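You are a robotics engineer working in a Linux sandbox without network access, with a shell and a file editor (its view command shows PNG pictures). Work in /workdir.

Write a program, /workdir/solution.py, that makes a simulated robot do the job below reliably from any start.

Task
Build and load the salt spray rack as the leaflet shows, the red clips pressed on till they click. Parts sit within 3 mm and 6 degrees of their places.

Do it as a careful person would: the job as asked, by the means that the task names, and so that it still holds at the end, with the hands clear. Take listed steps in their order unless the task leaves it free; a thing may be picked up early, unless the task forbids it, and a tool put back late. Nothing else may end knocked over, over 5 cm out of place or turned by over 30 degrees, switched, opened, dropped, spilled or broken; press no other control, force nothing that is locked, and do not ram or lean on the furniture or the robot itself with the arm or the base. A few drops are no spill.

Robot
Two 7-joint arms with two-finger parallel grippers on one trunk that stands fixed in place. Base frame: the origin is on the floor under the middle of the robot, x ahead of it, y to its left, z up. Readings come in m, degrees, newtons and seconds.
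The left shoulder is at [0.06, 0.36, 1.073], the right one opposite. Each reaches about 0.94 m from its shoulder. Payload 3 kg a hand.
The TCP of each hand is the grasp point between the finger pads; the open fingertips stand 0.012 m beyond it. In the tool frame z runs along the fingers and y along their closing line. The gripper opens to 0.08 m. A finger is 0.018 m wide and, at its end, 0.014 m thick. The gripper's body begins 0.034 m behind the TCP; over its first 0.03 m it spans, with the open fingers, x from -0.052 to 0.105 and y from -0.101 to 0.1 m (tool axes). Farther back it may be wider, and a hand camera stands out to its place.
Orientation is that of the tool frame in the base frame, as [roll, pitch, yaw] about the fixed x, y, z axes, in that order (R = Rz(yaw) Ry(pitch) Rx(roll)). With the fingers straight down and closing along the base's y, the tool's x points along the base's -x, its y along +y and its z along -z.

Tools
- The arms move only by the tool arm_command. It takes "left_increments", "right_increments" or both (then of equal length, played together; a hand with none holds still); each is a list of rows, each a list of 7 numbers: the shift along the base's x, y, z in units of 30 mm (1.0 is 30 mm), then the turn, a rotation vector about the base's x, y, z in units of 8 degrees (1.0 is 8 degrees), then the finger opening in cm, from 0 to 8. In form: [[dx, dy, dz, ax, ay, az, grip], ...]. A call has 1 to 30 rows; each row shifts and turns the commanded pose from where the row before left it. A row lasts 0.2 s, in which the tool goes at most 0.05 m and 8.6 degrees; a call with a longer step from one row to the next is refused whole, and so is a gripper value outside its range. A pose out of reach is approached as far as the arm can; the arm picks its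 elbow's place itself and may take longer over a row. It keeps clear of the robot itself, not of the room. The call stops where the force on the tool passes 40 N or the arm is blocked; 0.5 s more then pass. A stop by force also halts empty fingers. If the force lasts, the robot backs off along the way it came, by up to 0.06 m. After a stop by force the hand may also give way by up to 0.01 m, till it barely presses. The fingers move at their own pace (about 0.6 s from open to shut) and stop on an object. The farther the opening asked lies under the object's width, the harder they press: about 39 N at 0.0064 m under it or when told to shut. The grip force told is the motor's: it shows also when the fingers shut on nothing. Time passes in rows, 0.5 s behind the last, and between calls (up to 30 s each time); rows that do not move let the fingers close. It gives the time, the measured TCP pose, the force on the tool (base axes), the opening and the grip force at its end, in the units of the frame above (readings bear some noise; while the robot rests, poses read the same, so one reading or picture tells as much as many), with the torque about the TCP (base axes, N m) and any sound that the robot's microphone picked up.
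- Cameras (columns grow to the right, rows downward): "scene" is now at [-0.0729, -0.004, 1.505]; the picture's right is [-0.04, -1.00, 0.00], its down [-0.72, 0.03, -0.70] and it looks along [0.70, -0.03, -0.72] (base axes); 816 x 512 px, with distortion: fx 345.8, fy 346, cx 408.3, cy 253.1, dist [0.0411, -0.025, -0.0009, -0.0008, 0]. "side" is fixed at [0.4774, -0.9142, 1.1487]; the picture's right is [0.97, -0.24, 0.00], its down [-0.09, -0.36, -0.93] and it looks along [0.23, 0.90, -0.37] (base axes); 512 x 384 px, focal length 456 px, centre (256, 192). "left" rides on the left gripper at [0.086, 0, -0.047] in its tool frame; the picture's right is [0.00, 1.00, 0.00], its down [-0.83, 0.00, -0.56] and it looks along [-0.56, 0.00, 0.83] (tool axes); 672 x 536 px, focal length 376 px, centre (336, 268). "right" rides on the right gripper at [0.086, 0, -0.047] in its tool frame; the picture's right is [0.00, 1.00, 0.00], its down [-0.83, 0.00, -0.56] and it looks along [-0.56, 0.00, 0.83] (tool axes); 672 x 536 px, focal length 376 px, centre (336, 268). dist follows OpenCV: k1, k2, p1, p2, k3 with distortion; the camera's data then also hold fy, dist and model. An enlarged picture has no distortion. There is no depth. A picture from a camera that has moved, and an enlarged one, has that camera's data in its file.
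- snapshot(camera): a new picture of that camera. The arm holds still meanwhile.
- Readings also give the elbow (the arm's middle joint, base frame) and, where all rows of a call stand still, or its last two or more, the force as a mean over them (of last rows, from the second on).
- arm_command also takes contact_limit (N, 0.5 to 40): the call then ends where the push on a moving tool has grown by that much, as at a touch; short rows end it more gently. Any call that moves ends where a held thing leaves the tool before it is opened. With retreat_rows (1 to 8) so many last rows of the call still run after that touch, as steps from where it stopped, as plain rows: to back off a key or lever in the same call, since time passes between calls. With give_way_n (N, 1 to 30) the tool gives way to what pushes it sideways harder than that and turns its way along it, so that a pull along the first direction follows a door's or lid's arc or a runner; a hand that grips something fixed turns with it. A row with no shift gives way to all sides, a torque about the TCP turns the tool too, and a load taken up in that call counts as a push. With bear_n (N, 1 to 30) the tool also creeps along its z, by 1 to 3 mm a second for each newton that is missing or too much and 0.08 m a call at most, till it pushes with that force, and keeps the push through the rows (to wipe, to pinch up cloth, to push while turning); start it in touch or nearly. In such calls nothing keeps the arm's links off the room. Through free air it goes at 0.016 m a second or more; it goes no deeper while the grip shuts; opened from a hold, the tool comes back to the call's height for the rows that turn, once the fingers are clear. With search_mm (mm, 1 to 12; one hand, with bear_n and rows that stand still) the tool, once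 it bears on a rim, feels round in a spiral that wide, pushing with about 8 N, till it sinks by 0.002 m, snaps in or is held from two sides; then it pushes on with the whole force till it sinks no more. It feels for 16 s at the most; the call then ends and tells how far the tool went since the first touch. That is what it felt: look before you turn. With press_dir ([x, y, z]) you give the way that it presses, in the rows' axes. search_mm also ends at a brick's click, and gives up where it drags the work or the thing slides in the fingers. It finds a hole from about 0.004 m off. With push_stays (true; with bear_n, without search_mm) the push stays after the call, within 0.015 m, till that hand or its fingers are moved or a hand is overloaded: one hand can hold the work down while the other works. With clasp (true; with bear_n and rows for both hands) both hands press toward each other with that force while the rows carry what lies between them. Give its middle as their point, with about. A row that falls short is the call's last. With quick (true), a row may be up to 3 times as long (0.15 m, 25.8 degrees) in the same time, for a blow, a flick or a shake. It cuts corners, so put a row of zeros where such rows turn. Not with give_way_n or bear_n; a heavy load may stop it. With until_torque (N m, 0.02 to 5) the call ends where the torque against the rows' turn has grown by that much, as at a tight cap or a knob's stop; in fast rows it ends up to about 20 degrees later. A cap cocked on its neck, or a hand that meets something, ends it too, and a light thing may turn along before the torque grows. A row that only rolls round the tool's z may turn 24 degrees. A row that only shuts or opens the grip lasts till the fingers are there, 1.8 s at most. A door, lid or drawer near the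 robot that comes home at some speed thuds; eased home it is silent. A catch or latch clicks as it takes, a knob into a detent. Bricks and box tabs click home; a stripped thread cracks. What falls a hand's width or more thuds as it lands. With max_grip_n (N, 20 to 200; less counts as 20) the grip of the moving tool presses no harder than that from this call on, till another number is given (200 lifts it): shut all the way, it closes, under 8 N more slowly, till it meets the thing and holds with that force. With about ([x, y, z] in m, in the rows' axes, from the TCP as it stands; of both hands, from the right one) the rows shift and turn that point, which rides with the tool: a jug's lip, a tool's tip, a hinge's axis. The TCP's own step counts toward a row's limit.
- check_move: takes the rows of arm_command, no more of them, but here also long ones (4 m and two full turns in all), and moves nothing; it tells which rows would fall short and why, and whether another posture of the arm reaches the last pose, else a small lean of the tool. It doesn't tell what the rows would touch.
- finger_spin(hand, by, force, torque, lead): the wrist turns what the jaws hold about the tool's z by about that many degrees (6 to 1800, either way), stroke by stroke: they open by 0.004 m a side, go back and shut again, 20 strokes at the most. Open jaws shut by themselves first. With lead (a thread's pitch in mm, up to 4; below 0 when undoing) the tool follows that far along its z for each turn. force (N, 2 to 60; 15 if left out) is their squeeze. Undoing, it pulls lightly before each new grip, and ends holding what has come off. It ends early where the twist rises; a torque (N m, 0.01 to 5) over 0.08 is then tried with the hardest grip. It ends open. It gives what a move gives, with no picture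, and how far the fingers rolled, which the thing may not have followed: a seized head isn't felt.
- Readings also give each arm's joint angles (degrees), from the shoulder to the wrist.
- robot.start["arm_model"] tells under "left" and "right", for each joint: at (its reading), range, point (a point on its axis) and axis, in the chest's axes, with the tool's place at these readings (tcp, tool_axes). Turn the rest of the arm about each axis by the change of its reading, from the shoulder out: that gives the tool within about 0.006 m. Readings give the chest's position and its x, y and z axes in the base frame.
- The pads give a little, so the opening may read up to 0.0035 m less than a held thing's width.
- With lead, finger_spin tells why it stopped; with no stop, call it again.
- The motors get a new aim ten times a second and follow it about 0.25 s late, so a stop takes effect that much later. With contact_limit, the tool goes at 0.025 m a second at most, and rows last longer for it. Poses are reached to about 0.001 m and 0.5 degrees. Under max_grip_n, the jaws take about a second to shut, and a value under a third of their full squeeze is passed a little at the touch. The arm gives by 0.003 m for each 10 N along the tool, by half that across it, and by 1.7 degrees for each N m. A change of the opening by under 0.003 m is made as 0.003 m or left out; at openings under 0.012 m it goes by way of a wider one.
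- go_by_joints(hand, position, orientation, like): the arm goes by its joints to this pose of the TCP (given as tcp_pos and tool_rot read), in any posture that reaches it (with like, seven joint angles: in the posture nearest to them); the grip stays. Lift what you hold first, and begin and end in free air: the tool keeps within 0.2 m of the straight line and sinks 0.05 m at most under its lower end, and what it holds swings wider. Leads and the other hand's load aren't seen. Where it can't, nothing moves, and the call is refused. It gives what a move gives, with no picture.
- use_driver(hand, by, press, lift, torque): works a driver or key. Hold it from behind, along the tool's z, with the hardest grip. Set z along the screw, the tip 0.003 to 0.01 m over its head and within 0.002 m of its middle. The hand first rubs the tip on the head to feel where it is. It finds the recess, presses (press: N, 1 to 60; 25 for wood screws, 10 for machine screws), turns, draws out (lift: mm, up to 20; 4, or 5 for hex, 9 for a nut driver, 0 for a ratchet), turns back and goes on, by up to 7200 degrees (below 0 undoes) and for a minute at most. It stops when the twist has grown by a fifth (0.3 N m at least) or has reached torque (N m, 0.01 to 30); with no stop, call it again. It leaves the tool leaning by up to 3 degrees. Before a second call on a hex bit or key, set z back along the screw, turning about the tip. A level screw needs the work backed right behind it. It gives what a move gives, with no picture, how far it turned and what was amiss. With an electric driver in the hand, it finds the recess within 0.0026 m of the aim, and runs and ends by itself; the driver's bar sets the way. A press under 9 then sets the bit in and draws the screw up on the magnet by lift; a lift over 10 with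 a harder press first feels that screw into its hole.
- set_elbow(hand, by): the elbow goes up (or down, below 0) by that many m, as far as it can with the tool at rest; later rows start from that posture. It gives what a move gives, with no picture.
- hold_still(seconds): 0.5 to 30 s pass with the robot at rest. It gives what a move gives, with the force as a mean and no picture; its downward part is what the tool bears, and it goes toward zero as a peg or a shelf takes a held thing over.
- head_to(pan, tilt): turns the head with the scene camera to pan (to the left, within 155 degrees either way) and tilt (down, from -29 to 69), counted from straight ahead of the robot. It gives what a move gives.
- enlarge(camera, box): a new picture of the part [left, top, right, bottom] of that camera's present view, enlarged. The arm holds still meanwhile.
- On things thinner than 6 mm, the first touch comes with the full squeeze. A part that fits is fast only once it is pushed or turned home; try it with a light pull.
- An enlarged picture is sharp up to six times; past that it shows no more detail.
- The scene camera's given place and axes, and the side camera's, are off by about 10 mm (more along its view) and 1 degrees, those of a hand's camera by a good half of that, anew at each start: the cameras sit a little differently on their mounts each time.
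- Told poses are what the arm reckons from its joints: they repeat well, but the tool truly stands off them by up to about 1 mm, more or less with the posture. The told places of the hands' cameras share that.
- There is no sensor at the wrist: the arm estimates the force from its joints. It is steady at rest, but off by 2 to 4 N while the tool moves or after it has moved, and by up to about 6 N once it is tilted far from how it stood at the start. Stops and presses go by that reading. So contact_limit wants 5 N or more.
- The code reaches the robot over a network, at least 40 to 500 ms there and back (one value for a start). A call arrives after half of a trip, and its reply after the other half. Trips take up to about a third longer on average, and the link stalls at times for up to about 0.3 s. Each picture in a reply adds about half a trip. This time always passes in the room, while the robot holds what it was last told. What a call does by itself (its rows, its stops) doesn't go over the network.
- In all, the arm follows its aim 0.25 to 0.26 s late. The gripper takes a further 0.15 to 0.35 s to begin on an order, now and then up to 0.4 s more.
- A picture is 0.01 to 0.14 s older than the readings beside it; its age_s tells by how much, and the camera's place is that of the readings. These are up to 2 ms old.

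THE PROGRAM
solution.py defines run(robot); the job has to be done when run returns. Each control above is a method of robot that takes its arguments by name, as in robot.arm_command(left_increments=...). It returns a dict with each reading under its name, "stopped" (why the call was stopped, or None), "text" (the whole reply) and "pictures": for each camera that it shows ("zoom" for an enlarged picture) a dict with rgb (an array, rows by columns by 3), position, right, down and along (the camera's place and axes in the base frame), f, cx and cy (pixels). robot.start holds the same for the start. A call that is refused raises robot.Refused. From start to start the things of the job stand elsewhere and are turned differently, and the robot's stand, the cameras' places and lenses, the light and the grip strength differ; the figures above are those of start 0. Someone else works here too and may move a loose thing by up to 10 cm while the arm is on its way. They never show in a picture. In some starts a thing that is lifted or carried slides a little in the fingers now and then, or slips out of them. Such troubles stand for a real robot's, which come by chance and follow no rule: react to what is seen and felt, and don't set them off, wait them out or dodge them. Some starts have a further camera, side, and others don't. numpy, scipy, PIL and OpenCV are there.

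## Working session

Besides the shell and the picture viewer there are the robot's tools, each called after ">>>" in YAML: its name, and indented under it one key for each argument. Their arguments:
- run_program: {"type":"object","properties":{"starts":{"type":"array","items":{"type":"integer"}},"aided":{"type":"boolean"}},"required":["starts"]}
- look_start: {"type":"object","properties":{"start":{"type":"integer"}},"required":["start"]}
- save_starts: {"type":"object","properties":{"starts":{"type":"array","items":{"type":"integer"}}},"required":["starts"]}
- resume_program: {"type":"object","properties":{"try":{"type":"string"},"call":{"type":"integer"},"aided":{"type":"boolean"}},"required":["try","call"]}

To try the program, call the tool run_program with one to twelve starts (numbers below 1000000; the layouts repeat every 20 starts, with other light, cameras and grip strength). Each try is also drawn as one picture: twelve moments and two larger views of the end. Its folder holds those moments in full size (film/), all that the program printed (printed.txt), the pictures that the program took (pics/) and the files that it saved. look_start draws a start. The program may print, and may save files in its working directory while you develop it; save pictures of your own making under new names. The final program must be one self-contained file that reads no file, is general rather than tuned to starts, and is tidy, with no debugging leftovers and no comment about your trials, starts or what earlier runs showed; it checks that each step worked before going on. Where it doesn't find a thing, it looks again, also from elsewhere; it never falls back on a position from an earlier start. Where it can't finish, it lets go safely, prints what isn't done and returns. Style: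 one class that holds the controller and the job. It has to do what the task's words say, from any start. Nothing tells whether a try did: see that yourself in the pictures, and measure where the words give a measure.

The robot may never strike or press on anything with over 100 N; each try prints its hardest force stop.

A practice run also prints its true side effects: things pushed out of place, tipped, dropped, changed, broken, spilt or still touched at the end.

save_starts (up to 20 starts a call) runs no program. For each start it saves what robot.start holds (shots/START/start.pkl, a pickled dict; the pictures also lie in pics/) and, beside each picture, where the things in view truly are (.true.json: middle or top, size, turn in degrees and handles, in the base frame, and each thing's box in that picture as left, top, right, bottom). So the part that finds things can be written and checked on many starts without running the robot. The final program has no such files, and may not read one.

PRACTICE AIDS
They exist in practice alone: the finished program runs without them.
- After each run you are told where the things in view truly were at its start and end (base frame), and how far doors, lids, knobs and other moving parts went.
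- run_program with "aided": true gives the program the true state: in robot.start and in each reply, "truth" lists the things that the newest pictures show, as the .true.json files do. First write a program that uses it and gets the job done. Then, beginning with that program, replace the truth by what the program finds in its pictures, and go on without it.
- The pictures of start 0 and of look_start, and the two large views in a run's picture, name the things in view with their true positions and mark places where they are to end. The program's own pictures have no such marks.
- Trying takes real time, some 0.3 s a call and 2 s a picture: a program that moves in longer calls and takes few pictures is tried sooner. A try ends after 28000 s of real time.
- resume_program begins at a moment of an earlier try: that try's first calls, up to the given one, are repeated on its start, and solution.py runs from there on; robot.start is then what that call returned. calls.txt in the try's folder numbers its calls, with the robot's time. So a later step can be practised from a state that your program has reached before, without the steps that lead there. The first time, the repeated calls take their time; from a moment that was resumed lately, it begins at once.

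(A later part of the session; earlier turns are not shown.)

```bash
cd /workdir; cat src/k_robot.py | head -420
```

```text
# ---------------------------------------------------------------------------------------------
# The controller and the job
# ---------------------------------------------------------------------------------------------

BENCH_HEIGHT = 0.74
SURE, LIKELY = 0.62, 0.52
AT_EASE = turn(Z, -60) @ DOWN
ARM_STIFFNESS = 1500
ROW_UNITS = np.repeat([0.03, 8 * DEG], 3)
BAR_SHIFTS = np.array([1.2 * Y, -1.2 * Y, 2.4 * Y, -2.4 * Y, 1.5 * X, -1.5 * X]) * MM


class Setback(Exception):
    """A move did not work out, and may be tried again."""


class Stuck(Exception):
    """The job cannot go on."""


def errors(shift, spin):
    """Expected errors in mm and degrees, as a slack for a fit."""
    return np.r_[np.multiply(shift, MM), np.multiply(spin, DEG)]


def raised(where, height, axis=Z):
    return pose(axis * height) @ where


def is_in_place(kind, where, meant):
    middle, spin = (kind.shape.low + kind.shape.high) / 2, between(meant, where)[3:]
    spin = np.cross(spin, meant[:3, 2]) if kind.twins is ROUND else spin
    return norm(carry(where, middle) - carry(meant, middle)) < 2.6 * MM and norm(spin) < 4.5 * DEG


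def is_easy(move):
    return move is not None and move.cost < 45


class RackBuilder:
    def __init__(self, robot):
        self.robot, self.state = robot, robot.start
        chest = pose(self.state["chest position"], np.array(self.state["chest axes"]).T)
        self.arms = {hand: make_arm(self.state["arm_model"][hand], chest) for hand in HANDS}
        self.sizes = {name: np.array(p["rgb"].shape[1::-1]) for name, p in self.state["pictures"].items()}
        self.lenses = {hand: Record(pose=np.eye(4), grey=np.full(3, 150.0), f=self.state["pictures"][hand]["f"])
                       for hand in HANDS}
        self.offsets = {hand: np.zeros(6) for hand in HANDS}
        self.jaws = {hand: WIDE_OPEN for hand in HANDS}
        self.things, self.base, self.bench, self.homes = [], None, BENCH_HEIGHT, {}
        self.held, self.working, self.sounds = None, None, ""
        self.last_seen, self.mirages, self.snags, self.doubts = {}, [], [], []

    # -- Readings and motion --------------------------------------------------------------------

    def told(self, hand):
        axes = Rotation.from_euler("xyz", self.state[hand + "_tool_rot"], degrees=True).as_matrix()
        return pose(self.state[hand + "_tcp_pos"], axes)

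    def tool(self, hand):
        """The tool's pose, in agreement with the last picture of its camera."""
        return nudged(self.told(hand), self.offsets[hand])

    def joints(self, hand):
        return np.array(self.state[hand + "_joint angles"]) * DEG

    def opening(self, hand):
        return self.state[hand + "_opening"]

    def force(self, hand):
        return np.array(self.state[hand + "_wrist_force"])

    def drive(self, hand, tools, openings=None, **options):
        """Takes a hand through some poses, one a row. Tells whether nothing stopped it."""
        openings = [self.jaws[hand]] * len(tools) if openings is None else openings
        for first in range(0, len(tools), 30):
            chunk = np.array(tools[first:first + 30])
            steps = between(np.r_[[self.tool(hand)], chunk[:-1]], chunk) / ROW_UNITS
            steps /= np.maximum(1, np.maximum(norm(steps[:, :3]) / 1.6, norm(steps[:, 3:]) / 1.05))[:, None]
            rows = np.c_[steps, 100 * np.array(openings[first:first + 30])].round(6).tolist()
            self.state = self.robot.arm_command(**{hand + "_increments": rows}, **options)
            self.sounds += str(self.state.get("heard", ""))
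            if self.state["stopped"]:
                return False
        return True

    def line(self, start, goal, step):
        """Poses along a straight line, a step apart at most."""
        way = between(start, goal)
        count = int(max(norm(way[:3]) / step, norm(way[3:]) / (7.5 * DEG))) + 1
        return [nudged(start, way * (i + 1) / count) for i in range(count)]

    def slide(self, hand, goal, step, **options):
        return self.drive(hand, self.line(self.tool(hand), goal, step) + [goal], **options)

    def set_jaws(self, hand, opening, **options):
        self.jaws[hand] = opening
        self.drive(hand, [self.tool(hand)], **options)

    def twist_to(self, hand, tools, joints):
        """The turn about the vertical that gets a hand to some poses within its last joint's range."""
        change = lean_and_twist(tools)[1] - lean_and_twist(self.tool(hand))[1]
        by_joint = self.arms[hand].twist_sign * (joints[..., 6] - self.joints(hand)[6])
        return change + 2 * np.pi * np.round((by_joint - change) / (2 * np.pi))

    def hand_points(self, hand, opening):
        """Points of a hand and of what it holds, in its tool frame."""
        points = np.r_[PALM_POINTS, finger_points(self.opening(hand)), finger_points(opening)]
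        if self.held and self.held.hand == hand:
            points = np.r_[points, carry(self.held.pose, sparse(self.held.thing.shape.edges.at, 8 * MM))]
        return points

    def others(self, *some):
        """All known things but some, and but the one that is held."""
        return [t for t in self.things if not any(t is s for s in (*some, self.held and self.held.thing))]

    def room(self, *gone):
        return make_room(self.others(*gone), self.base.pose, self.snags)

    def route(self, hand, goal, opening):
        """Poses that lead from over a hand's place to over a goal, clear of all on the bench, within
        the arm's reach, and with a held part well inside the bench's edges."""
        arm, start, points = self.arms[hand], self.tool(hand), self.hand_points(hand, opening)
        heights = np.maximum(widened(height_map(self.others(), self.bench), 25), self.bench + 0.05)
        (lean, twist), end_lean = lean_and_twist(start), lean_and_twist(goal)[0]
        change = self.twist_to(hand, goal, solve_arm(arm, goal[None])[0][0])
        shift = goal[:3, 3] - start[:3, 3]
        count = int(max(norm(shift) / 0.03, (abs(change) + norm(end_lean - lean)) / (8 * DEG))) + 2
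        t = np.linspace(0, 1, count + 1)[:, None]
        routes = []
        for pull in (0, 0.03, 0.07, 0.12, 0.2, *(-0.04, -0.08, -0.12) * bool(self.held)):
            at = start[:3, 3] + t * shift
            at += pull * (1 - np.abs(2 * t - 1) ** 3) * unit((arm.points[0] - at) * (1, 1, 0))
            route = tool_pose(at, lean + t * (end_lean - lean), twist + t[:, 0] * change)
            floor = at[:, 2] + 0.02 - headroom(heights, carry(route, points))
            floor = ndimage.maximum_filter1d(np.maximum(floor, at[:, 2]), 3)
            route[:, 2, 3] = (floor - 0.015 * np.abs(np.subtract.outer(*[np.arange(count + 1)] * 2))).max(1)
            risk = 0.1 + brink(self.base.pose, at[1:]) if self.held else np.ones(count)
            routes.append((np.isinf(solve_arm(arm, route[1:-1])[1]).sum() + norm(np.diff(at, axis=0)) @ risk, route))
        return min(routes, key=lambda r: r[0])[1]

    def cross(self, hand, goal, opening=None):
        """Takes a hand straight up, across, where its fingers go to an opening, and straight down."""
        before, after = self.jaws[hand], self.jaws[hand] if opening is None else opening
        route = self.route(hand, goal, after)
        up = self.line(self.tool(hand), route[0], 0.03)
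        across = [p for a, b in zip(route, route[1:]) for p in self.line(a, b, 0.04)]
        across += across[-1:] * ((6 if after != before else 0) - len(across))
        rest = across + self.line(route[-1], goal, 0.013) + [goal] * 2
        self.jaws[hand] = after
        if not self.drive(hand, up + rest, [before] * len(up) + [after] * len(rest)):
            raise Setback("the hand was stopped on its way")
        if norm(between(self.tool(hand), goal)[:3]) > 3 * MM:
            self.slide(hand, goal, 0.01)

    def travel(self, hand, goal, opening=None):
        """Takes a hand to a goal, with the other one out of the way and the elbow up."""
        if self.working != hand or abs(self.joints(hand)[2]) > 75 * DEG:
            self.withdraw(self.working or HANDS[hand == "left"])
            self.working = hand
            self.unwind(hand)
        self.cross(hand, goal, opening)

    def withdraw(self, hand):
        self.working, shoulder = hand, self.arms[hand].points[0]
        self.cross(hand, pose(shoulder + (0.36, 0.25 * shoulder[1], 0)) @ AT_EASE)

    def unwind(self, hand):
        """Brings an arm forward, high over the bench, in its easiest posture."""
        ready = pose(self.arms[hand].points[0] + (0.57, 0, -0.06)) @ AT_EASE
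        with suppress(self.robot.Refused):
            self.state = self.robot.go_by_joints(
                hand=hand, position=ready[:3, 3].tolist(),
                orientation=Rotation.from_matrix(ready[:3, :3]).as_euler("xyz", degrees=True).tolist(),
                like=(solve_arm(self.arms[hand], ready[None])[0][0] / DEG).tolist())

    # -- Looking --------------------------------------------------------------------------------

    def look(self, hand, points=None):
        """A view through a hand's camera, enlarged on some points if any are given."""
        lens, size = self.lenses[hand], self.sizes[hand]
        frame = np.r_[0, 0, size]
        if points is not None:
            whole = Record(camera=self.tool(hand) @ CAMERA @ lens.pose, f=lens.f, centre=size / 2)
            pixels = project(whole, points)[0].clip(0, size)
            half = size / 2 * np.clip(((np.ptp(pixels, axis=0) + 90) / size).max(), 0.35, 1)
            middle = np.clip((pixels.min(0) + pixels.max(0)) / 2, half, size - half)
            frame = np.r_[middle - half, middle + half].round().astype(int)
        view = make_view(self.robot.enlarge(camera=hand, box=frame.tolist())["pictures"]["zoom"], lens)
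        self.offsets[hand] = between(self.told(hand), view.told @ inverse(CAMERA))
        view.fingers = [Record(shape=FINGER, pose=self.tool(hand) @ p) for p in finger_poses(self.opening(hand))]
        return view

    def viewpoints(self, hand, aim, distance, count, twist_apart=0):
        """Tool poses that show a point from well spread directions, in a handy order."""
        around, slope, roll = np.array(list(product(range(0, 360, 30), (8, 22, 36), range(0, 360, 30)))).T
        around = around + RANDOM.uniform(0, 30)
        eyes = pose(aim) @ turn(Z, around) @ turn(Y, slope) @ turn(Z, roll) @ pose(Z * distance) @ DOWN
        tools = eyes @ inverse(CAMERA)
        joints, cost = solve_arm(self.arms[hand], tools)
        twist = self.twist_to(hand, tools, joints) / DEG
        cost = cost + (norm(lean_and_twist(tools)[0]) / (35 * DEG)) ** 2 + np.abs(twist) / 150
        heights = widened(height_map(self.others(), self.bench + 0.06), 25)
        cost[headroom(heights, carry(tools, self.hand_points(hand, WIDE_OPEN))) < 0.02] = np.inf
        chosen = []
        while len(chosen) < count and np.isfinite(cost.min()):
            chosen.append(cost.argmin())
            apart = norm(eyes[:, :3, 2] - eyes[chosen[-1], :3, 2]) / DEG
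            cost = cost + 8 * np.exp(-(apart / 28) ** 2) + twist_apart * np.exp(-((twist - twist[chosen[-1]]) / 60) ** 2)
        chosen.sort(key=lambda i: twist[i])
        return tools[chosen[::-1] if chosen and abs(twist[chosen[-1]]) < abs(twist[chosen[0]]) else chosen]

    def look_around(self, hand, aim, distance, count, points=None, twist_apart=0):
        views = []
        for tool in self.viewpoints(hand, aim, distance, count, twist_apart):
            self.travel(hand, tool, None if self.held else WIDE_OPEN)
            views.append(self.look(hand, points))
            if self.held:
                views[-1].fingers.append(Record(shape=self.held.thing.shape, pose=self.tool(hand) @ self.held.pose))
        return views

    def nearer_hand(self, point):
        return min(HANDS, key=lambda hand: norm(self.arms[hand].points[0] - point) - 0.03 * (hand == self.working))

    # -- Finding things -------------------------------------------------------------------------

    def find_mat(self):
        """Roughly where the green mat lies, from the head's camera."""
        for pan in (None, 0, 40, -40):
            if pan is not None:
                self.state = self.robot.head_to(pan=pan, tilt=45)
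            picture = self.robot.enlarge(camera="scene", box=[0, 0, *self.sizes["scene"].tolist()])["pictures"]["zoom"]
            view = make_view(picture, Record(pose=np.eye(4), grey=np.median(picture["rgb"].reshape(-1, 3), 0)))
            pixels = np.argwhere(ndimage.binary_opening(tint(view, "green") > 0.5, iterations=2))[:, ::-1]
            rays = np.c_[(pixels - view.centre) / view.f, np.ones(len(pixels))] @ view.camera[:3, :3].T
            points = view.camera[:3, 3] + rays * (self.bench - view.camera[2, 3]) / rays[:, 2:].clip(max=-0.1)
            if len(points) > 300:
                points = points[norm(points - np.median(points, 0)) < 0.4]
                return np.percentile(points, (1, 99), 0).mean(0)
        raise Stuck("the mat is not in sight")

    def calibrate(self, hand, aim):
        """Views the base from all round, to learn its pose and how the hand's camera truly sits.
        Returns the base, the views, and the view of the finger pads."""
        lens = self.lenses[hand]
        for _ in range(3):
            views = self.look_around(hand, aim, 0.32, 4, twist_apart=6)
            guess = best_guess([clues(v, "grey", [], 4) for v in views], RACK_BASE, aim, self.bench)
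            trials = []
            for ahead in (0, -12, 12):
                base, lens.pose = Record(kind=RACK_BASE, shape=BASE, pose=guess, seat=None), at_mm(0, 0, ahead)
                for view in views:
                    view.sway.pose, view.camera = np.eye(4), view.told @ lens.pose
                adjust(views, [base], (12, 8, 5, 3, 2, 1.3))
                trials.append((support(views, BASE, base.pose), base, lens.pose))
            _, base, lens.pose = max(trials, key=lambda trial: trial[0])
            pads = pad_view(views)
            adjust(views, [base], (4, 3, 2, 1.3, 1), [pads])
            if support(views, BASE, base.pose) > 0.58:
                plate = carry(base.pose, box((10, 70), 100, (PLATE, PLATE)) * MM)
                lens.grey = np.median(np.concatenate([pick(v.rgb, project(v, plate)[0]) for v in views]), 0)
                return base, views, pads
            lens.pose = np.eye(4)
        raise Stuck("the base is not in sight")

    def side_of(self, hand):
        return carry(self.base.pose, (-0.03, 0.31 if hand == "left" else -0.31, 0))

    def survey(self):
        """Finds the base, calibrates both cameras on it, and finds all that stands around it."""
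        aim, views, pad_views = self.find_mat(), [], []
        self.things = [Record(shape=shape([unseen]), pose=pose(aim), seat=None)
                       for unseen in (box((170, 450), 700, (0, 270)), box(600, 1200, (0, 80)))]
        for hand in HANDS:
            self.base, near, pads = self.calibrate(hand, aim)
            aim, self.bench = self.base.pose[:3, 3], self.base.pose[2, 3]
            views += near + self.look_around(hand, self.side_of(hand), 0.38, 4)
            pad_views.append(pads)
        self.things = [self.base]
        for kind in BOARDS:
            self.find_fixture(kind, views)
        adjust(views, self.things, (5, 3, 2, 1.3, 1), pad_views)
        self.bench = self.base.pose[2, 3]
        self.homes = {board.kind.name: middle_of(board) for board in self.boards()}
        for kind in CLUTTER:
            self.find_fixture(kind, views)
        self.find_parts(PARTS, views)
        for kind in PARTS:
            if self.missing(kind):
                self.search(kind)

    def search(self, kind):
        """Looks for the missing parts of a kind: where one was last seen, then all over the bench."""
        aims = [self.side_of("left"), self.side_of("right"), self.base.pose[:3, 3]]
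        aims = [(aim, 0.34, 4) for aim in (aims if any(kind is k for k in FRAME_PARTS) else aims[1:] + aims[:1])]
        if kind.name in self.last_seen:
            aim = np.r_[self.last_seen.pop(kind.name)[:2], self.bench + 0.02]
            aims = [(aim, 0.27, 3)] + sorted(aims, key=lambda a: norm(a[0] - aim))
        for aim, distance, count in aims:
            views = self.look_around(self.nearer_hand(aim), aim, distance, count)
            self.recheck(views)
            self.find_parts([k for k in PARTS if k is kind or k.name in self.last_seen], views)
            if not self.missing(kind):
                return

    def recheck(self, views):
        """Checks the boards and the loose parts that some views show, as they may have been pushed."""
        for thing in self.boards() + self.loose():
            others = self.others(thing)
            if sum(len(seen_edges(view, thing.shape, thing.pose, others).at) for view in views) < 130:
                continue
            where, share = fit(views, thing.shape, thing.pose, 3 * MM, others, errors((2, 2, 0.2), (0.1, 0.1, 0.7)))
            self.note("recheck", thing, views[0], where, share)
            if not thing.kind.fixture:
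                if share < 0.42:
                    self.forget(thing, middle_of(thing))
            elif share > 0.6:
                thing.pose = where
            else:
                self.find_board(thing)

    def find_board(self, board):
        views = self.look_around(self.nearer_hand(middle_of(board)), middle_of(board), 0.38, 3)
        self.things = self.others(board)
        self.find_fixture(board.kind, views)
        if self.missing(board.kind):
            self.things.append(board)

    def forget(self, thing, spot):
        self.things = [t for t in self.things if t is not thing]
        self.last_seen[thing.kind.name] = spot

    def of_kind(self, kind):
        return [t for t in self.things if t.kind is kind]

    def loose(self, kind=None):
        return [t for t in self.others() if t.seat is None and not t.kind.fixture and (kind is None or t.kind is kind)]

    def boards(self):
        return [board for kind in BOARDS for board in self.of_kind(kind)]

    def seated(self):
        return [t for t in self.things if t.seat is not None]

    def find_fixture(self, kind, views):
        """Searches some views for a board, or for one of the things that stand around."""
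        evidence = [clues(v, kind.colour, [t for t in self.things if t.kind.blocks_view], 4) for v in views]
        score, best = 0, None
        for spot in islice(self.hot_spots(evidence, 0.012, 0.1), 9):
            where = best_guess(evidence, kind, spot, self.bench)
            where = fit(views, kind.shape, where, 8 * MM, slack=LEVEL * 0.03 + 1e-4)[0]
            if (gaps(carry(where, kind.shape.skin), self.things, 0.01) < 5 * MM).mean() < 0.4:
                score, best = max((score, best), (sum(likeness(evidence, kind.shape, where[None]))[0], where),
                                  key=lambda found: found[0])
            if score > kind.sure:
                break
        if score > 0.75 * kind.sure:
            self.add(kind, best)

    def find_parts(self, kinds, views):
        """Searches some views for the parts of some kinds that are not known yet."""
        views, before = [without(v, self.things) for v in views], len(self.things)
        for kind in kinds:
            doubtful, known = [], len(self.things)
            for score, where in self.candidates(kind, views):
                doubtful.append((score, where))
                if score > SURE:
                    self.add(kind, where)
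            for score, where in sorted(doubtful, key=lambda d: -d[0]):
                if score > LIKELY and self.missing(kind) and self.is_free(kind, where, self.mirages):
                    self.add(kind, where)
            views = [without(v, self.things[known:]) for v in views]
        self.sort_finishes([t for t in self.things[before:] if t.shape is BOLT], views)

    def sort_finishes(self, bolts, views):
        """Deals the finishes out among some bolts by their colours."""
        kinds, shares = [bolt.kind for bolt in bolts], {}
        for kind in {k.name: k for k in kinds}.values():
            evidence = [clues(v, kind.colour, [], 1) for v in views]
            shares[kind.name] = likeness(evidence, BOLT, np.array([b.pose for b in bolts]))[0]
        if bolts:
            for kind, i in zip(kinds, linear_sum_assignment([-shares[k.name] for k in kinds])[1]):
                bolts[i].kind = kind

    def missing(self, kind):
        return kind.count - len(self.of_kind(kind))

    def is_free(self, kind, where, mirages=()):
        """Whether no known part already fills the room that a new one would take."""
        parts = [t for t in [*self.things, *mirages] if not t.kind.fixture]
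        return (gaps(carry(where, kind.shape.skin), parts, 2 * MM) < MM).mean() < 0.3

    def add(self, kind, where):
        if not kind.fixture:
            where = settled(kind, where, height_map([t for t in self.things if t.kind.fixture], self.bench))
        self.things.append(Record(kind=kind, shape=kind.shape, pose=where, seat=None))

    def hot_spots(self, evidence, step, apart):
        """Yields the places over the bench where the views agree best on a colour, outside known things."""
        cells = np.moveaxis(np.mgrid[-0.33:0.27:step, -0.66:0.66:step, 0.006:0.112:1.4 * step], 0, -1)
        grid = carry(self.base.pose, cells)
        heat = heat_map(evidence, grid)
        while heat.max() > 0.002:
            spot = grid.reshape(-1, 3)[heat.argmax()]
            known = gaps(spot, self.things, 0.01) < 3 * MM and step < 0.01
            heat[norm((grid - spot) * (1, 1, known)) < (0.012 if known else apart)] = 0
            if not known:
                yield spot

    def candidates(self, kind, views):
        """Yields scored poses for a missing part: from the boards' places for it, then from the pictures."""
        if not self.missing(kind):
            return
        evidence = [clues(v, kind.colour, [t for t in self.things if t.kind.blocks_view], 1) for v in views]
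        guesses = [t.pose @ home for k, board, home in HOMES for t in self.things if k is kind and t.shape is board]
        if len(kind.twins) > 4:
            floor = np.moveaxis(np.mgrid[-0.33:0.27:0.003, -0.66:0.66:0.003, 0:0.009:0.008], 0, -1)
            guesses = standing_guesses(evidence, kind.shape, carry(self.base.pose, floor))
```

```bash
cd /workdir; sed -n 420,860p src/k_robot.py; cat src/z_run.py
```

```text
            guesses = standing_guesses(evidence, kind.shape, carry(self.base.pose, floor))
        spots = islice(self.hot_spots(evidence, 0.006, 0.022), 14)
        for spot, guess in chain(((g[:3, 3], g) for g in guesses), ((s, None) for s in spots)):
            near = [c for c in evidence
                    if in_frame(c.view, project(c.view, spot)[0]) and norm(c.view.camera[:3, 3] - spot) < 0.55]
            if guess is None:
                guess = best_guess(near, kind, spot, self.bench)
            where, share = polish([c.view for c in near], kind, guess, self.things)
            if self.is_free(kind, where):
                yield share + min(likeness(near, kind.shape, where[None])[0][0] - 0.4, 0), where
            if not self.missing(kind):
                return

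    # -- Close looks ----------------------------------------------------------------------------

    def confirm(self, hand, thing):
        """Measures a part from the hand over it, and forgets it if it is not there."""
        view, others = self.look(hand, carry(thing.pose, thing.shape.corners)), self.others(thing)
        where, share = fit([view], thing.shape, thing.pose, 3 * MM, others, errors((2, 2, 0.3), (1, 1, 4)),
                           pose(middle_of(thing)))
        self.note("confirm", thing, view, where, share)
        if share < 0.58:
            self.mirages.append(thing)
            self.forget(thing, thing.pose[:3, 3])
            raise Setback(f"the {thing.kind.name} is not where it was")
        thing.pose = where

    def has_lost_hold(self):
        return self.opening(self.held.hand) < self.held.width - 5 * MM

    def measure_held(self, view, *alternatives):
        """Measures how the held part sits between the pads. Tells whether it has slid there."""
        held, others = self.held, self.others()
        if self.has_lost_hold():
            raise Setback(f"the {held.thing.kind.name} slipped out")
        tool, form = self.tool(held.hand), held.thing.shape
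        pads, before = tool @ PAD, held.pose
        where, share = max((fit([view], form, tool @ p, 3 * MM, others, errors((0.2, 0.2, 0.2), (1, 2, 1)), pads)
                            for p in (before, *alternatives)), key=lambda f: f[1])
        if share < 0.75:
            slips = [pose(a * d * 6 * MM) for a in (X, Z) for d in (-1, 1)] + list(turn(Y, [0, -10, 10, -25, 25]))
            fits = [fit([view], form, pads @ slip @ inverse(PAD) @ before, 5 * MM, others,
                        errors((2, 0.3, 2), (1, 6, 1)), pads) for slip in slips]
            where, share = max([(where, share + 0.1), *fits], key=lambda f: f[1])
        self.note("held", held.thing, view, where, share, tool @ before)
        held.pose = inverse(tool) @ where
        view.fingers.append(Record(shape=form, pose=where))
        return norm(carry(held.pose, form.corners) - carry(before, form.corners)).max() > 4 * MM

    def measure_rack(self, views):
        """Measures the base again with the frame on it. Tells whether it is still there."""
        frame = [self.base] + [t for t in self.seated() if any(t.kind is kind for kind in FRAME_PARTS)]
        form, others = assembly(frame, self.base.pose), self.others(*frame)
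        where, share = fit(views, form, self.base.pose, 4 * MM, others, errors((1.5, 1.5, 0.5), (0.1, 0.1, 0.1)))
        in_sight = sum(len(seen_edges(view, form, where, others).at) for view in views) > 120
        if in_sight and share < 0.58:
            wider = fit(views, form, where, 9 * MM, others, errors((5, 5, 0.4), (0.1, 0.1, 2)))
            where, share = wider if wider[1] > share + 0.15 else (where, share)
        self.note("base", self.base, views[0], where, share)
        self.move_rack(where)
        return share > 0.5 or not in_sight

    def move_rack(self, where):
        change, self.base.pose = where @ inverse(self.base.pose), where
        for thing in self.seated():
            thing.pose = change @ thing.pose

    def find_rack(self):
        """Looks for the base from several sides, in case it has been moved."""
        aim = self.base.pose[:3, 3]
        views = self.look_around(self.working, aim, 0.32, 3)
        others = self.others(self.base)
        guess = best_guess([clues(v, "grey", [], 4) for v in views], RACK_BASE, aim, self.bench)
        fits = [fit(views, BASE, start, 8 * MM, others, LEVEL * 0.02 + 1e-4) for start in (self.base.pose, guess)]
        self.move_rack(max(fits, key=lambda f: f[1])[0])

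    def hosts(self, kind, seat):
        points = carry(self.base.pose @ seat, kind.shape.edges.at)
        return [t for t in self.seated() if t.kind is kind.host and gaps(points, [t], 0.01).min() < 4 * MM]

    def seat_pose(self, kind, seat):
        """Where a seat truly is: it goes along with the parts that it is in."""
        if seat is None:
            return None
        where, shifts = self.base.pose @ seat, []
        for host in self.hosts(kind, seat):
            meant = self.base.pose @ host.seat
            mouth = carry(inverse(meant) @ where, kind.depth * Z).clip(host.shape.low, host.shape.high)
            shifts.append((carry(host.pose, mouth) - carry(meant, mouth)) * (1, 1, 0))
        return pose(np.mean(shifts, 0)) @ where if shifts else where

    def measure_seat(self, view, seat):
        """Measures the rack under the held part."""
        if not self.measure_rack([view]):
            self.find_rack()
            raise Setback("the base is not where it was")
        for host in self.hosts(self.held.thing.kind, seat):
            where, share = fit([view], host.shape, host.pose, 2 * MM, self.others(host),
                               errors((0.5, 0.5, 0.2), (0.3, 0.3, 0.3)))
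            self.note("host", host, view, where, share)
            if share > 0.5:
                host.pose = where

    def verify(self, thing, seat, views):
        """Measures a part at its seat. If it is not in place, it counts as loose or as lost."""
        meant, form, others = self.base.pose @ seat, thing.shape, self.others(thing)
        fits = [fit(views, form, thing.pose, 1.4 * MM, others, errors((0.2, 0.2, 0.1), (0.5, 0.5, 0.5))),
                fit(views, form, meant, 2.5 * MM, others, errors((0.3, 0.3, 0.1), (2, 2, 2))),
                fit(views, form, meant, 5 * MM, others, errors((0.7, 0.7, 3), (3, 3, 8)))]
        thing.pose, share = max(fits, key=lambda f: f[1] + 0.08 * is_in_place(thing.kind, f[0], meant))
        self.note("sits", thing, views[0], thing.pose, share, meant)
        thing.seat = seat if share > 0.5 and is_in_place(thing.kind, thing.pose, meant) else None
        if share <= 0.5:
            self.forget(thing, thing.pose[:3, 3])

    def note(self, *args):
        pass

    # -- Moving parts ---------------------------------------------------------------------------

    def rise_over(self, thing, tool, opening):
        """How far a hand at a part has to rise for its fingers to be well over it."""
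        top = carry(thing.pose, thing.shape.corners)[:, 2].max()
        return max(0.03, top + 0.015 - carry(tool, finger_points(opening))[:, 2].min())

    def reach_for(self, move):
        """Puts the open fingers round a part as planned."""
        hand, thing = move.hand, move.thing
        grip, rise = inverse(thing.pose) @ move.tool, self.rise_over(thing, move.tool, move.opening)
        self.travel(hand, raised(move.tool, rise), move.opening)
        self.confirm(hand, thing)
        goal = thing.pose @ grip
        self.drive(hand, self.line(self.tool(hand), raised(goal, rise - 8 * MM), 0.01)
                   + self.line(raised(goal, rise - 8 * MM), goal, 4 * MM) + [goal], contact_limit=7)
        if norm(between(self.tool(hand), goal)[:3]) > 2.5 * MM:
            self.forget(thing, thing.pose[:3, 3])
            raise Setback(f"the fingers met something beside the {thing.kind.name}")

    def draw_off(self, hand, thing, opening, axis=Z):
        """Opens the fingers and draws them off a part."""
        self.set_jaws(hand, opening)
        self.slide(hand, raised(self.tool(hand), self.rise_over(thing, self.tool(hand), opening), axis), 0.012)

    def drag(self, move):
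        """Draws a part along with the shut fingers pressed on its top."""
        hand = move.hand
        self.travel(hand, raised(move.tool, 0.025), 0)
        self.slide(hand, raised(move.tool, -3 * MM), 3 * MM, contact_limit=6)
        path = self.line(self.tool(hand), pose(move.stroke) @ self.tool(hand), 6 * MM)
        self.drive(hand, [self.tool(hand)] * 3 + path, bear_n=8, press_dir=[0, 0, -1])
        self.slide(hand, raised(self.tool(hand), 0.04), 0.012)
        self.forget(move.thing, middle_of(move.thing) + move.stroke)

    def put_right(self, board):
        """Draws a board back to where it stood, if it has been pushed well away from there."""
        stroke, hand = (self.homes[board.kind.name] - middle_of(board)) * (1, 1, 0), self.nearer_hand(middle_of(board))
        if norm(stroke) > 0.03:
            spots, tools = presses(self.arms[hand], self.room(board), board)
            if len(spots):
                costs = 100 * norm(spots - middle_of(board)) + 5 * norm(lean_and_twist(tools)[0])
                self.drag(Record(hand=hand, thing=board, tool=tools[costs.argmin()], stroke=stroke))
                self.find_board(board)

    def take(self, move):
        """Grips a part as planned and lifts it."""
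        hand, thing, kind = move.hand, move.thing, move.thing.kind
        self.reach_for(move)
        self.set_jaws(hand, 0, max_grip_n=kind.squeeze)
        width, start = kind.grips.widths[move.grip], self.tool(hand)
        if not width - 4.5 * MM < self.opening(hand) < width + 3.5 * MM:
            self.set_jaws(hand, move.opening)
            self.forget(thing, thing.pose[:3, 3])
            raise Setback(f"the fingers did not close well on the {kind.name}")
        as_it_lay, pinch = inverse(start) @ thing.pose, kind.twins[move.twin] @ kind.grips.tools[move.grip]
        self.held = Record(hand=hand, thing=thing, seat=move.seat, grip=move.grip, width=width,
                           pose=squared(as_it_lay, pinch), origin=Record(tool=start, opening=move.opening))
        clear = raised(start, 0.05)
        if not self.drive(hand, self.line(start, raised(start, 0.02), 5 * MM)
                          + self.line(raised(start, 0.02), clear, 0.015) + [clear] * 2):
            raise Setback(f"the {kind.name} did not come up")
        self.measure_held(self.look(hand), *[as_it_lay] * bool(move.give))

    def put(self):
        """Puts the held part into its seat, or else down on its way there."""
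        held = self.held
        move = plan_putting(self.arms, self.room(), held, self.seat_pose(held.thing.kind, held.seat))
        self.note("put", move)
        if move is None:
            self.put_back()
            raise Setback(f"the {held.thing.kind.name} could go nowhere in that grip")
        (self.insert if move.seated else self.park)(move)

    def put_back(self):
        """Puts the held part down where it was taken."""
        hand, origin = self.held.hand, self.held.origin
        self.travel(hand, raised(origin.tool, 0.03))
        self.slide(hand, origin.tool, 2.5 * MM, contact_limit=6)
        self.let_go(origin.opening)

    def let_go(self, opening, axis=Z):
        hand, thing = self.held.hand, self.held.thing
        thing.pose, self.held = self.tool(hand) @ self.held.pose, None
        self.draw_off(hand, thing, opening, axis)

    def park(self, move):
        """Puts the held part down on the bench."""
        held, hand = self.held, self.held.hand
        where = move.tool @ held.pose
        self.travel(hand, raised(move.tool, 0.02))
        if self.measure_held(self.look(hand)):
            raise Setback(f"the {held.thing.kind.name} slid in the fingers")
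        goal = where @ inverse(held.pose)
        self.slide(hand, goal, 2.5 * MM, contact_limit=6)
        if self.tool(hand)[2, 3] > goal[2, 3] + 6 * MM or self.has_lost_hold():
            raise Setback(f"the {held.thing.kind.name} did not get down to the bench")
        self.let_go(move.opening)
        held.thing.pose = move.goal

    def insert(self, move):
        """Puts the held part into its seat, and checks it there."""
        held, hand, thing, kind = self.held, self.held.hand, self.held.thing, self.held.thing.kind
        relation, axis = inverse(move.goal) @ move.tool @ held.pose, move.goal[:3, 2]
        depth = kind.depth - move.lift
        self.travel(hand, raised(move.tool, depth + 0.012, axis))
        view = self.look(hand)
        if self.measure_held(view):
            raise Setback(f"the {kind.name} slid in the fingers")
        self.measure_seat(view, held.seat)
        goal = self.seat_pose(kind, held.seat) @ relation @ inverse(held.pose)
        self.slide(hand, raised(goal, depth + 4 * MM, axis), 2 * MM)
        self.sounds, unloaded = "", self.force(hand)
        if self.work_in(goal, axis, depth) > 4.5 * MM and not self.clicked() or self.has_lost_hold():
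            self.slide(hand, raised(self.tool(hand), depth + 0.01, axis), 5 * MM)
            raise Setback(f"the {kind.name} did not go in")
        if kind is CLIPS:
            self.press(hand)
        self.relax(hand, axis, unloaded)
        self.let_go(move.opening, axis)
        if thing.shape is BOLT and held.width < HEAD_WIDTH * MM:
            self.square_head(hand, thing, held.seat)
        if kind is CLIPS and not self.clicked():
            self.press_with_tips(hand, thing)
        view = self.look(hand)
        self.measure_rack([view])
        if kind is CLIPS and self.clicked():
            thing.seat, thing.pose = held.seat, self.base.pose @ held.seat
        else:
            self.verify(thing, held.seat, [view])
            if kind is CLIPS and thing.seat is not None:
                self.doubts.append("a clip is in place, but no click was heard")

    def sink(self, goal, axis):
        """Lowers the held part along an axis to a goal's level, going along with what guides it
        aside. Returns by how much it stays short."""
        hand, before = self.held.hand, np.inf
        for _ in range(5):
            arrived = self.slide(hand, goal, 2.5 * MM, contact_limit=10)
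            short = between(goal, self.tool(hand))[:3] @ axis
            self.note("inserted", short, between(self.tool(hand), goal))
            if arrived or not 1.5 * MM < short < before - 0.7 * MM or self.has_lost_hold():
                break
            goal, before = pose(self.tool(hand)[:3, 3] - short * axis, goal[:3, :3]), short
        return short

    def work_in(self, goal, axis, depth):
        """Gets the held part down into its seat, feeling for the mouth if it lands on the rim.
        Returns by how much it stays short."""
        hand, short = self.held.hand, self.sink(goal, axis)
        if self.held.thing.kind is BARS:
            for shift in BAR_SHIFTS @ self.base.pose[:3, :3].T:
                if short > 4.5 * MM and not self.has_lost_hold():
                    above = raised(goal, short + 3 * MM)
                    self.drive(hand, [raised(self.tool(hand), 3 * MM)] * 2 + [pose(shift) @ above] * 3)
                    short = self.sink(pose(shift) @ goal, axis)
        elif short > max(depth - 3 * MM, 4.5 * MM) and not self.has_lost_hold():
            self.drive(hand, [self.tool(hand)] * 2, bear_n=9, search_mm=4, press_dir=(-axis).tolist())
            short = between(goal, self.tool(hand))[:3] @ axis
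            self.note("inserted", short, between(self.tool(hand), goal))
        return short

    def square_head(self, hand, bolt, seat):
        """Turns the head of a bolt in its hole square to the rack, by closing the fingers on it."""
        bolt.pose, kind = self.seat_pose(bolt.kind, seat), bolt.kind
        options = rate(self.arms[hand], self.room(bolt), kind, kind.grips, kind.gives[:1], bolt.pose[None], 3 * MM)
        if move := cheapest(options, np.where(kind.grips.widths[options.grip] < HEAD_WIDTH * MM, np.inf, 0)):
            self.travel(hand, raised(move.tool, 0.03), move.opening)
            self.verify(bolt, seat, [self.look(hand)])
            if any(t is bolt for t in self.things) and self.slide(hand, move.tool, 4 * MM, contact_limit=7):
                self.set_jaws(hand, 0, max_grip_n=GENTLE_GRIP)
            self.draw_off(hand, bolt, move.opening)

    def relax(self, hand, axis, unloaded):
        """Takes back what a hand still pushes along an axis."""
        push = (self.force(hand) - unloaded) @ axis
        if push > 4:
            self.slide(hand, raised(self.tool(hand), (push - 2) / ARM_STIFFNESS, axis), 4 * MM)

    def clicked(self):
        return "snap" in self.sounds or "click" in self.sounds

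    def press(self, hand):
        """Presses straight down, harder each time, till there is a click."""
        for step, limit in ((2 * MM, dict(contact_limit=30)), (2 * MM, {}), (6 * MM, {})):
            if not self.clicked():
                self.slide(hand, raised(self.tool(hand), -0.04), step, **limit)

    def press_with_tips(self, hand, clip):
        """Presses on the middle of a clip with the shut fingers."""
        self.set_jaws(hand, 0)
        start, tips = self.tool(hand), carry(self.tool(hand), finger_points(0))
        tip = tips[tips[:, 2] < tips[:, 2].min() + MM].mean(0)
        self.slide(hand, pose(carry(clip.pose, (CLIP.high[2] + 3 * MM) * Z) - tip) @ start, 5 * MM)
        self.press(hand)
        self.slide(hand, raised(start, 0.02), 0.01)

    def recover(self):
        """Notes where the working hand has failed, lifts it, and gives up a part that it has lost."""
        spot = self.tool(self.working)
        self.snags.append(spot)
        self.slide(self.working, raised(spot, 0.03), 0.01)
        if self.held and self.has_lost_hold():
            thing, self.held = self.held.thing, None
            self.forget(thing, spot[:3, 3])

    # -- The job --------------------------------------------------------------------------------

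    def open_seats(self, step):
        return [(kind, seat) for kind, seat in step if not any(t.seat is seat for t in self.things)]

    def plan(self, thing, seat, gone=()):
        """The way to take a part for a seat, or just to put it aside, were some things gone; or None."""
        move = plan_taking(self.arms, self.room(thing, *gone), thing, self.seat_pose(thing.kind, seat))
        return move and Record(seat=seat, act=self.take, **vars(move))

    def plan_easing(self, thing, seat):
        """For a part that is hard to take: a move that puts a neighbour aside or drags the part
        to a better place; or None."""
        points = carry(thing.pose, thing.shape.edges.at)
        apart = [(gaps(points, [t], 0.12).min(), t) for t in self.loose() if t is not thing]
        neighbours = [t for gap, t in sorted(apart, key=lambda a: a[0]) if gap < 0.12]
        if neighbours and is_easy(self.plan(thing, seat, neighbours)):
            culprits = (t for t in neighbours if is_easy(self.plan(thing, seat, [t])))
            for neighbour in chain(culprits, neighbours[:2]):
                if is_easy(move := self.plan(neighbour, None)):
                    return move
        move = plan_dragging(self.arms, self.room(thing), thing)
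        return move and Record(act=self.drag, **vars(move))

    def handiest(self, wishes):
        """The best move toward one of some wishes, each a part and its seat; or None."""
        best = None
        for thing, seat in wishes:
            if best and best.cost < 2 * REGRIP_COST and best.seat is not seat:
                break
            best = min(filter(None, (best, self.plan(thing, seat))), key=lambda move: move.cost, default=None)
        if is_easy(best):
            return best
        for thing, seat in [(best.thing, best.seat)] if best else {id(wish[0]): wish for wish in wishes[::-1]}.values():
            move = self.plan_easing(thing, seat)
            if move and (not best or move.act != self.drag or move.cost < taking_cost(self.arms, self.room(thing), thing)):
                return move
        return best

    def is_on_base(self, thing):
        points = carry(inverse(self.base.pose) @ thing.pose, thing.shape.edges.at)
        return (np.abs(points[:, :2]) < BASE.high[:2]).all(1).any()

    def is_clear(self, kind, seat, thing):
        """Whether no loose part but one lies in or over a seat."""
        points = carry(self.base.pose @ seat, kind.shape.skin) + np.array([0, kind.depth + 0.01])[:, None, None] * Z
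        return gaps(points, [t for t in self.loose() if t is not thing], 0.01).min() > 2 * MM

    def choose(self, seats):
        """Plans the next move: for a part that lies on the base, else for the handiest for some seats."""
        for kind in PARTS * 2:
            lacking = any(kind is k for k, _ in seats) and not self.loose(kind)
            if self.missing(kind) and (lacking or kind.name in self.last_seen):
                self.search(kind)
        wishes = [(thing, seat) for kind, seat in seats for thing in self.loose(kind) if self.is_clear(kind, seat, thing)]
        for thing in filter(self.is_on_base, self.loose()):
            own = sorted((w for w in wishes if w[0] is thing), key=lambda w: norm((self.base.pose @ w[1] - thing.pose)[:3, 3]))
            if move := self.handiest(own or [(thing, None)]):
                return move
        if move := self.handiest(wishes):
            return move
        raise Stuck(f"no {seats[0][0].name} can be found and taken")

    def do_step(self, step):
        """Fills the seats of one of the leaflet's steps."""
        self.snags = []
        for _ in range(4 * len(step) + 14):
            if not self.open_seats(step):
                return
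            try:
                if not self.held:
                    move = self.choose(self.open_seats(step))
                    self.note("take", move)
                    move.act(move)
                if self.held:
                    self.put()
            except Setback as setback:
                self.note("setback", setback)
                self.recover()
        if self.open_seats(step):
            raise Stuck(f"a {self.open_seats(step)[0][0].name} does not go into its place")

    def inspect(self):
        """Looks the loaded rack over. Tells whether all its load is still in place."""
        middle = carry(self.base.pose, 0.05 * Z)
        views = self.look_around(self.nearer_hand(middle), middle, 0.3, 3)
        self.measure_rack(views)
        for thing in self.seated():
            if not any(thing.kind is kind for kind in FRAME_PARTS):
                self.verify(thing, thing.seat, views)
        return not any(map(self.open_seats, STEPS))

    def build(self):
        self.survey()
        for _ in range(3):
            for step in STEPS:
                self.do_step(step)
            for board in self.boards():
                self.put_right(board)
            if self.inspect():
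                return
        raise Stuck("the parts do not stay in their places")

    def finish(self):
        """Puts down what is still held, and takes the hands away."""
        with suppress(Setback):
            if self.held:
                self.put_back()
        for hand in sorted(HANDS, key=lambda hand: hand != self.working):
            with suppress(Setback):
                self.withdraw(hand)

    def report(self):
        undone = [kind.name for step in STEPS for kind, _ in self.open_seats(step)]
        print("Not in place: " + ", ".join(undone) if undone else "All parts are in place.")
        for doubt in self.doubts:
            print("Trouble:", doubt)


def run(robot):
    builder = RackBuilder(robot)
    try:
        builder.build()
    except (Stuck, Setback, robot.Refused) as trouble:
        builder.doubts.append(str(trouble))
    builder.finish()
    builder.report()
```

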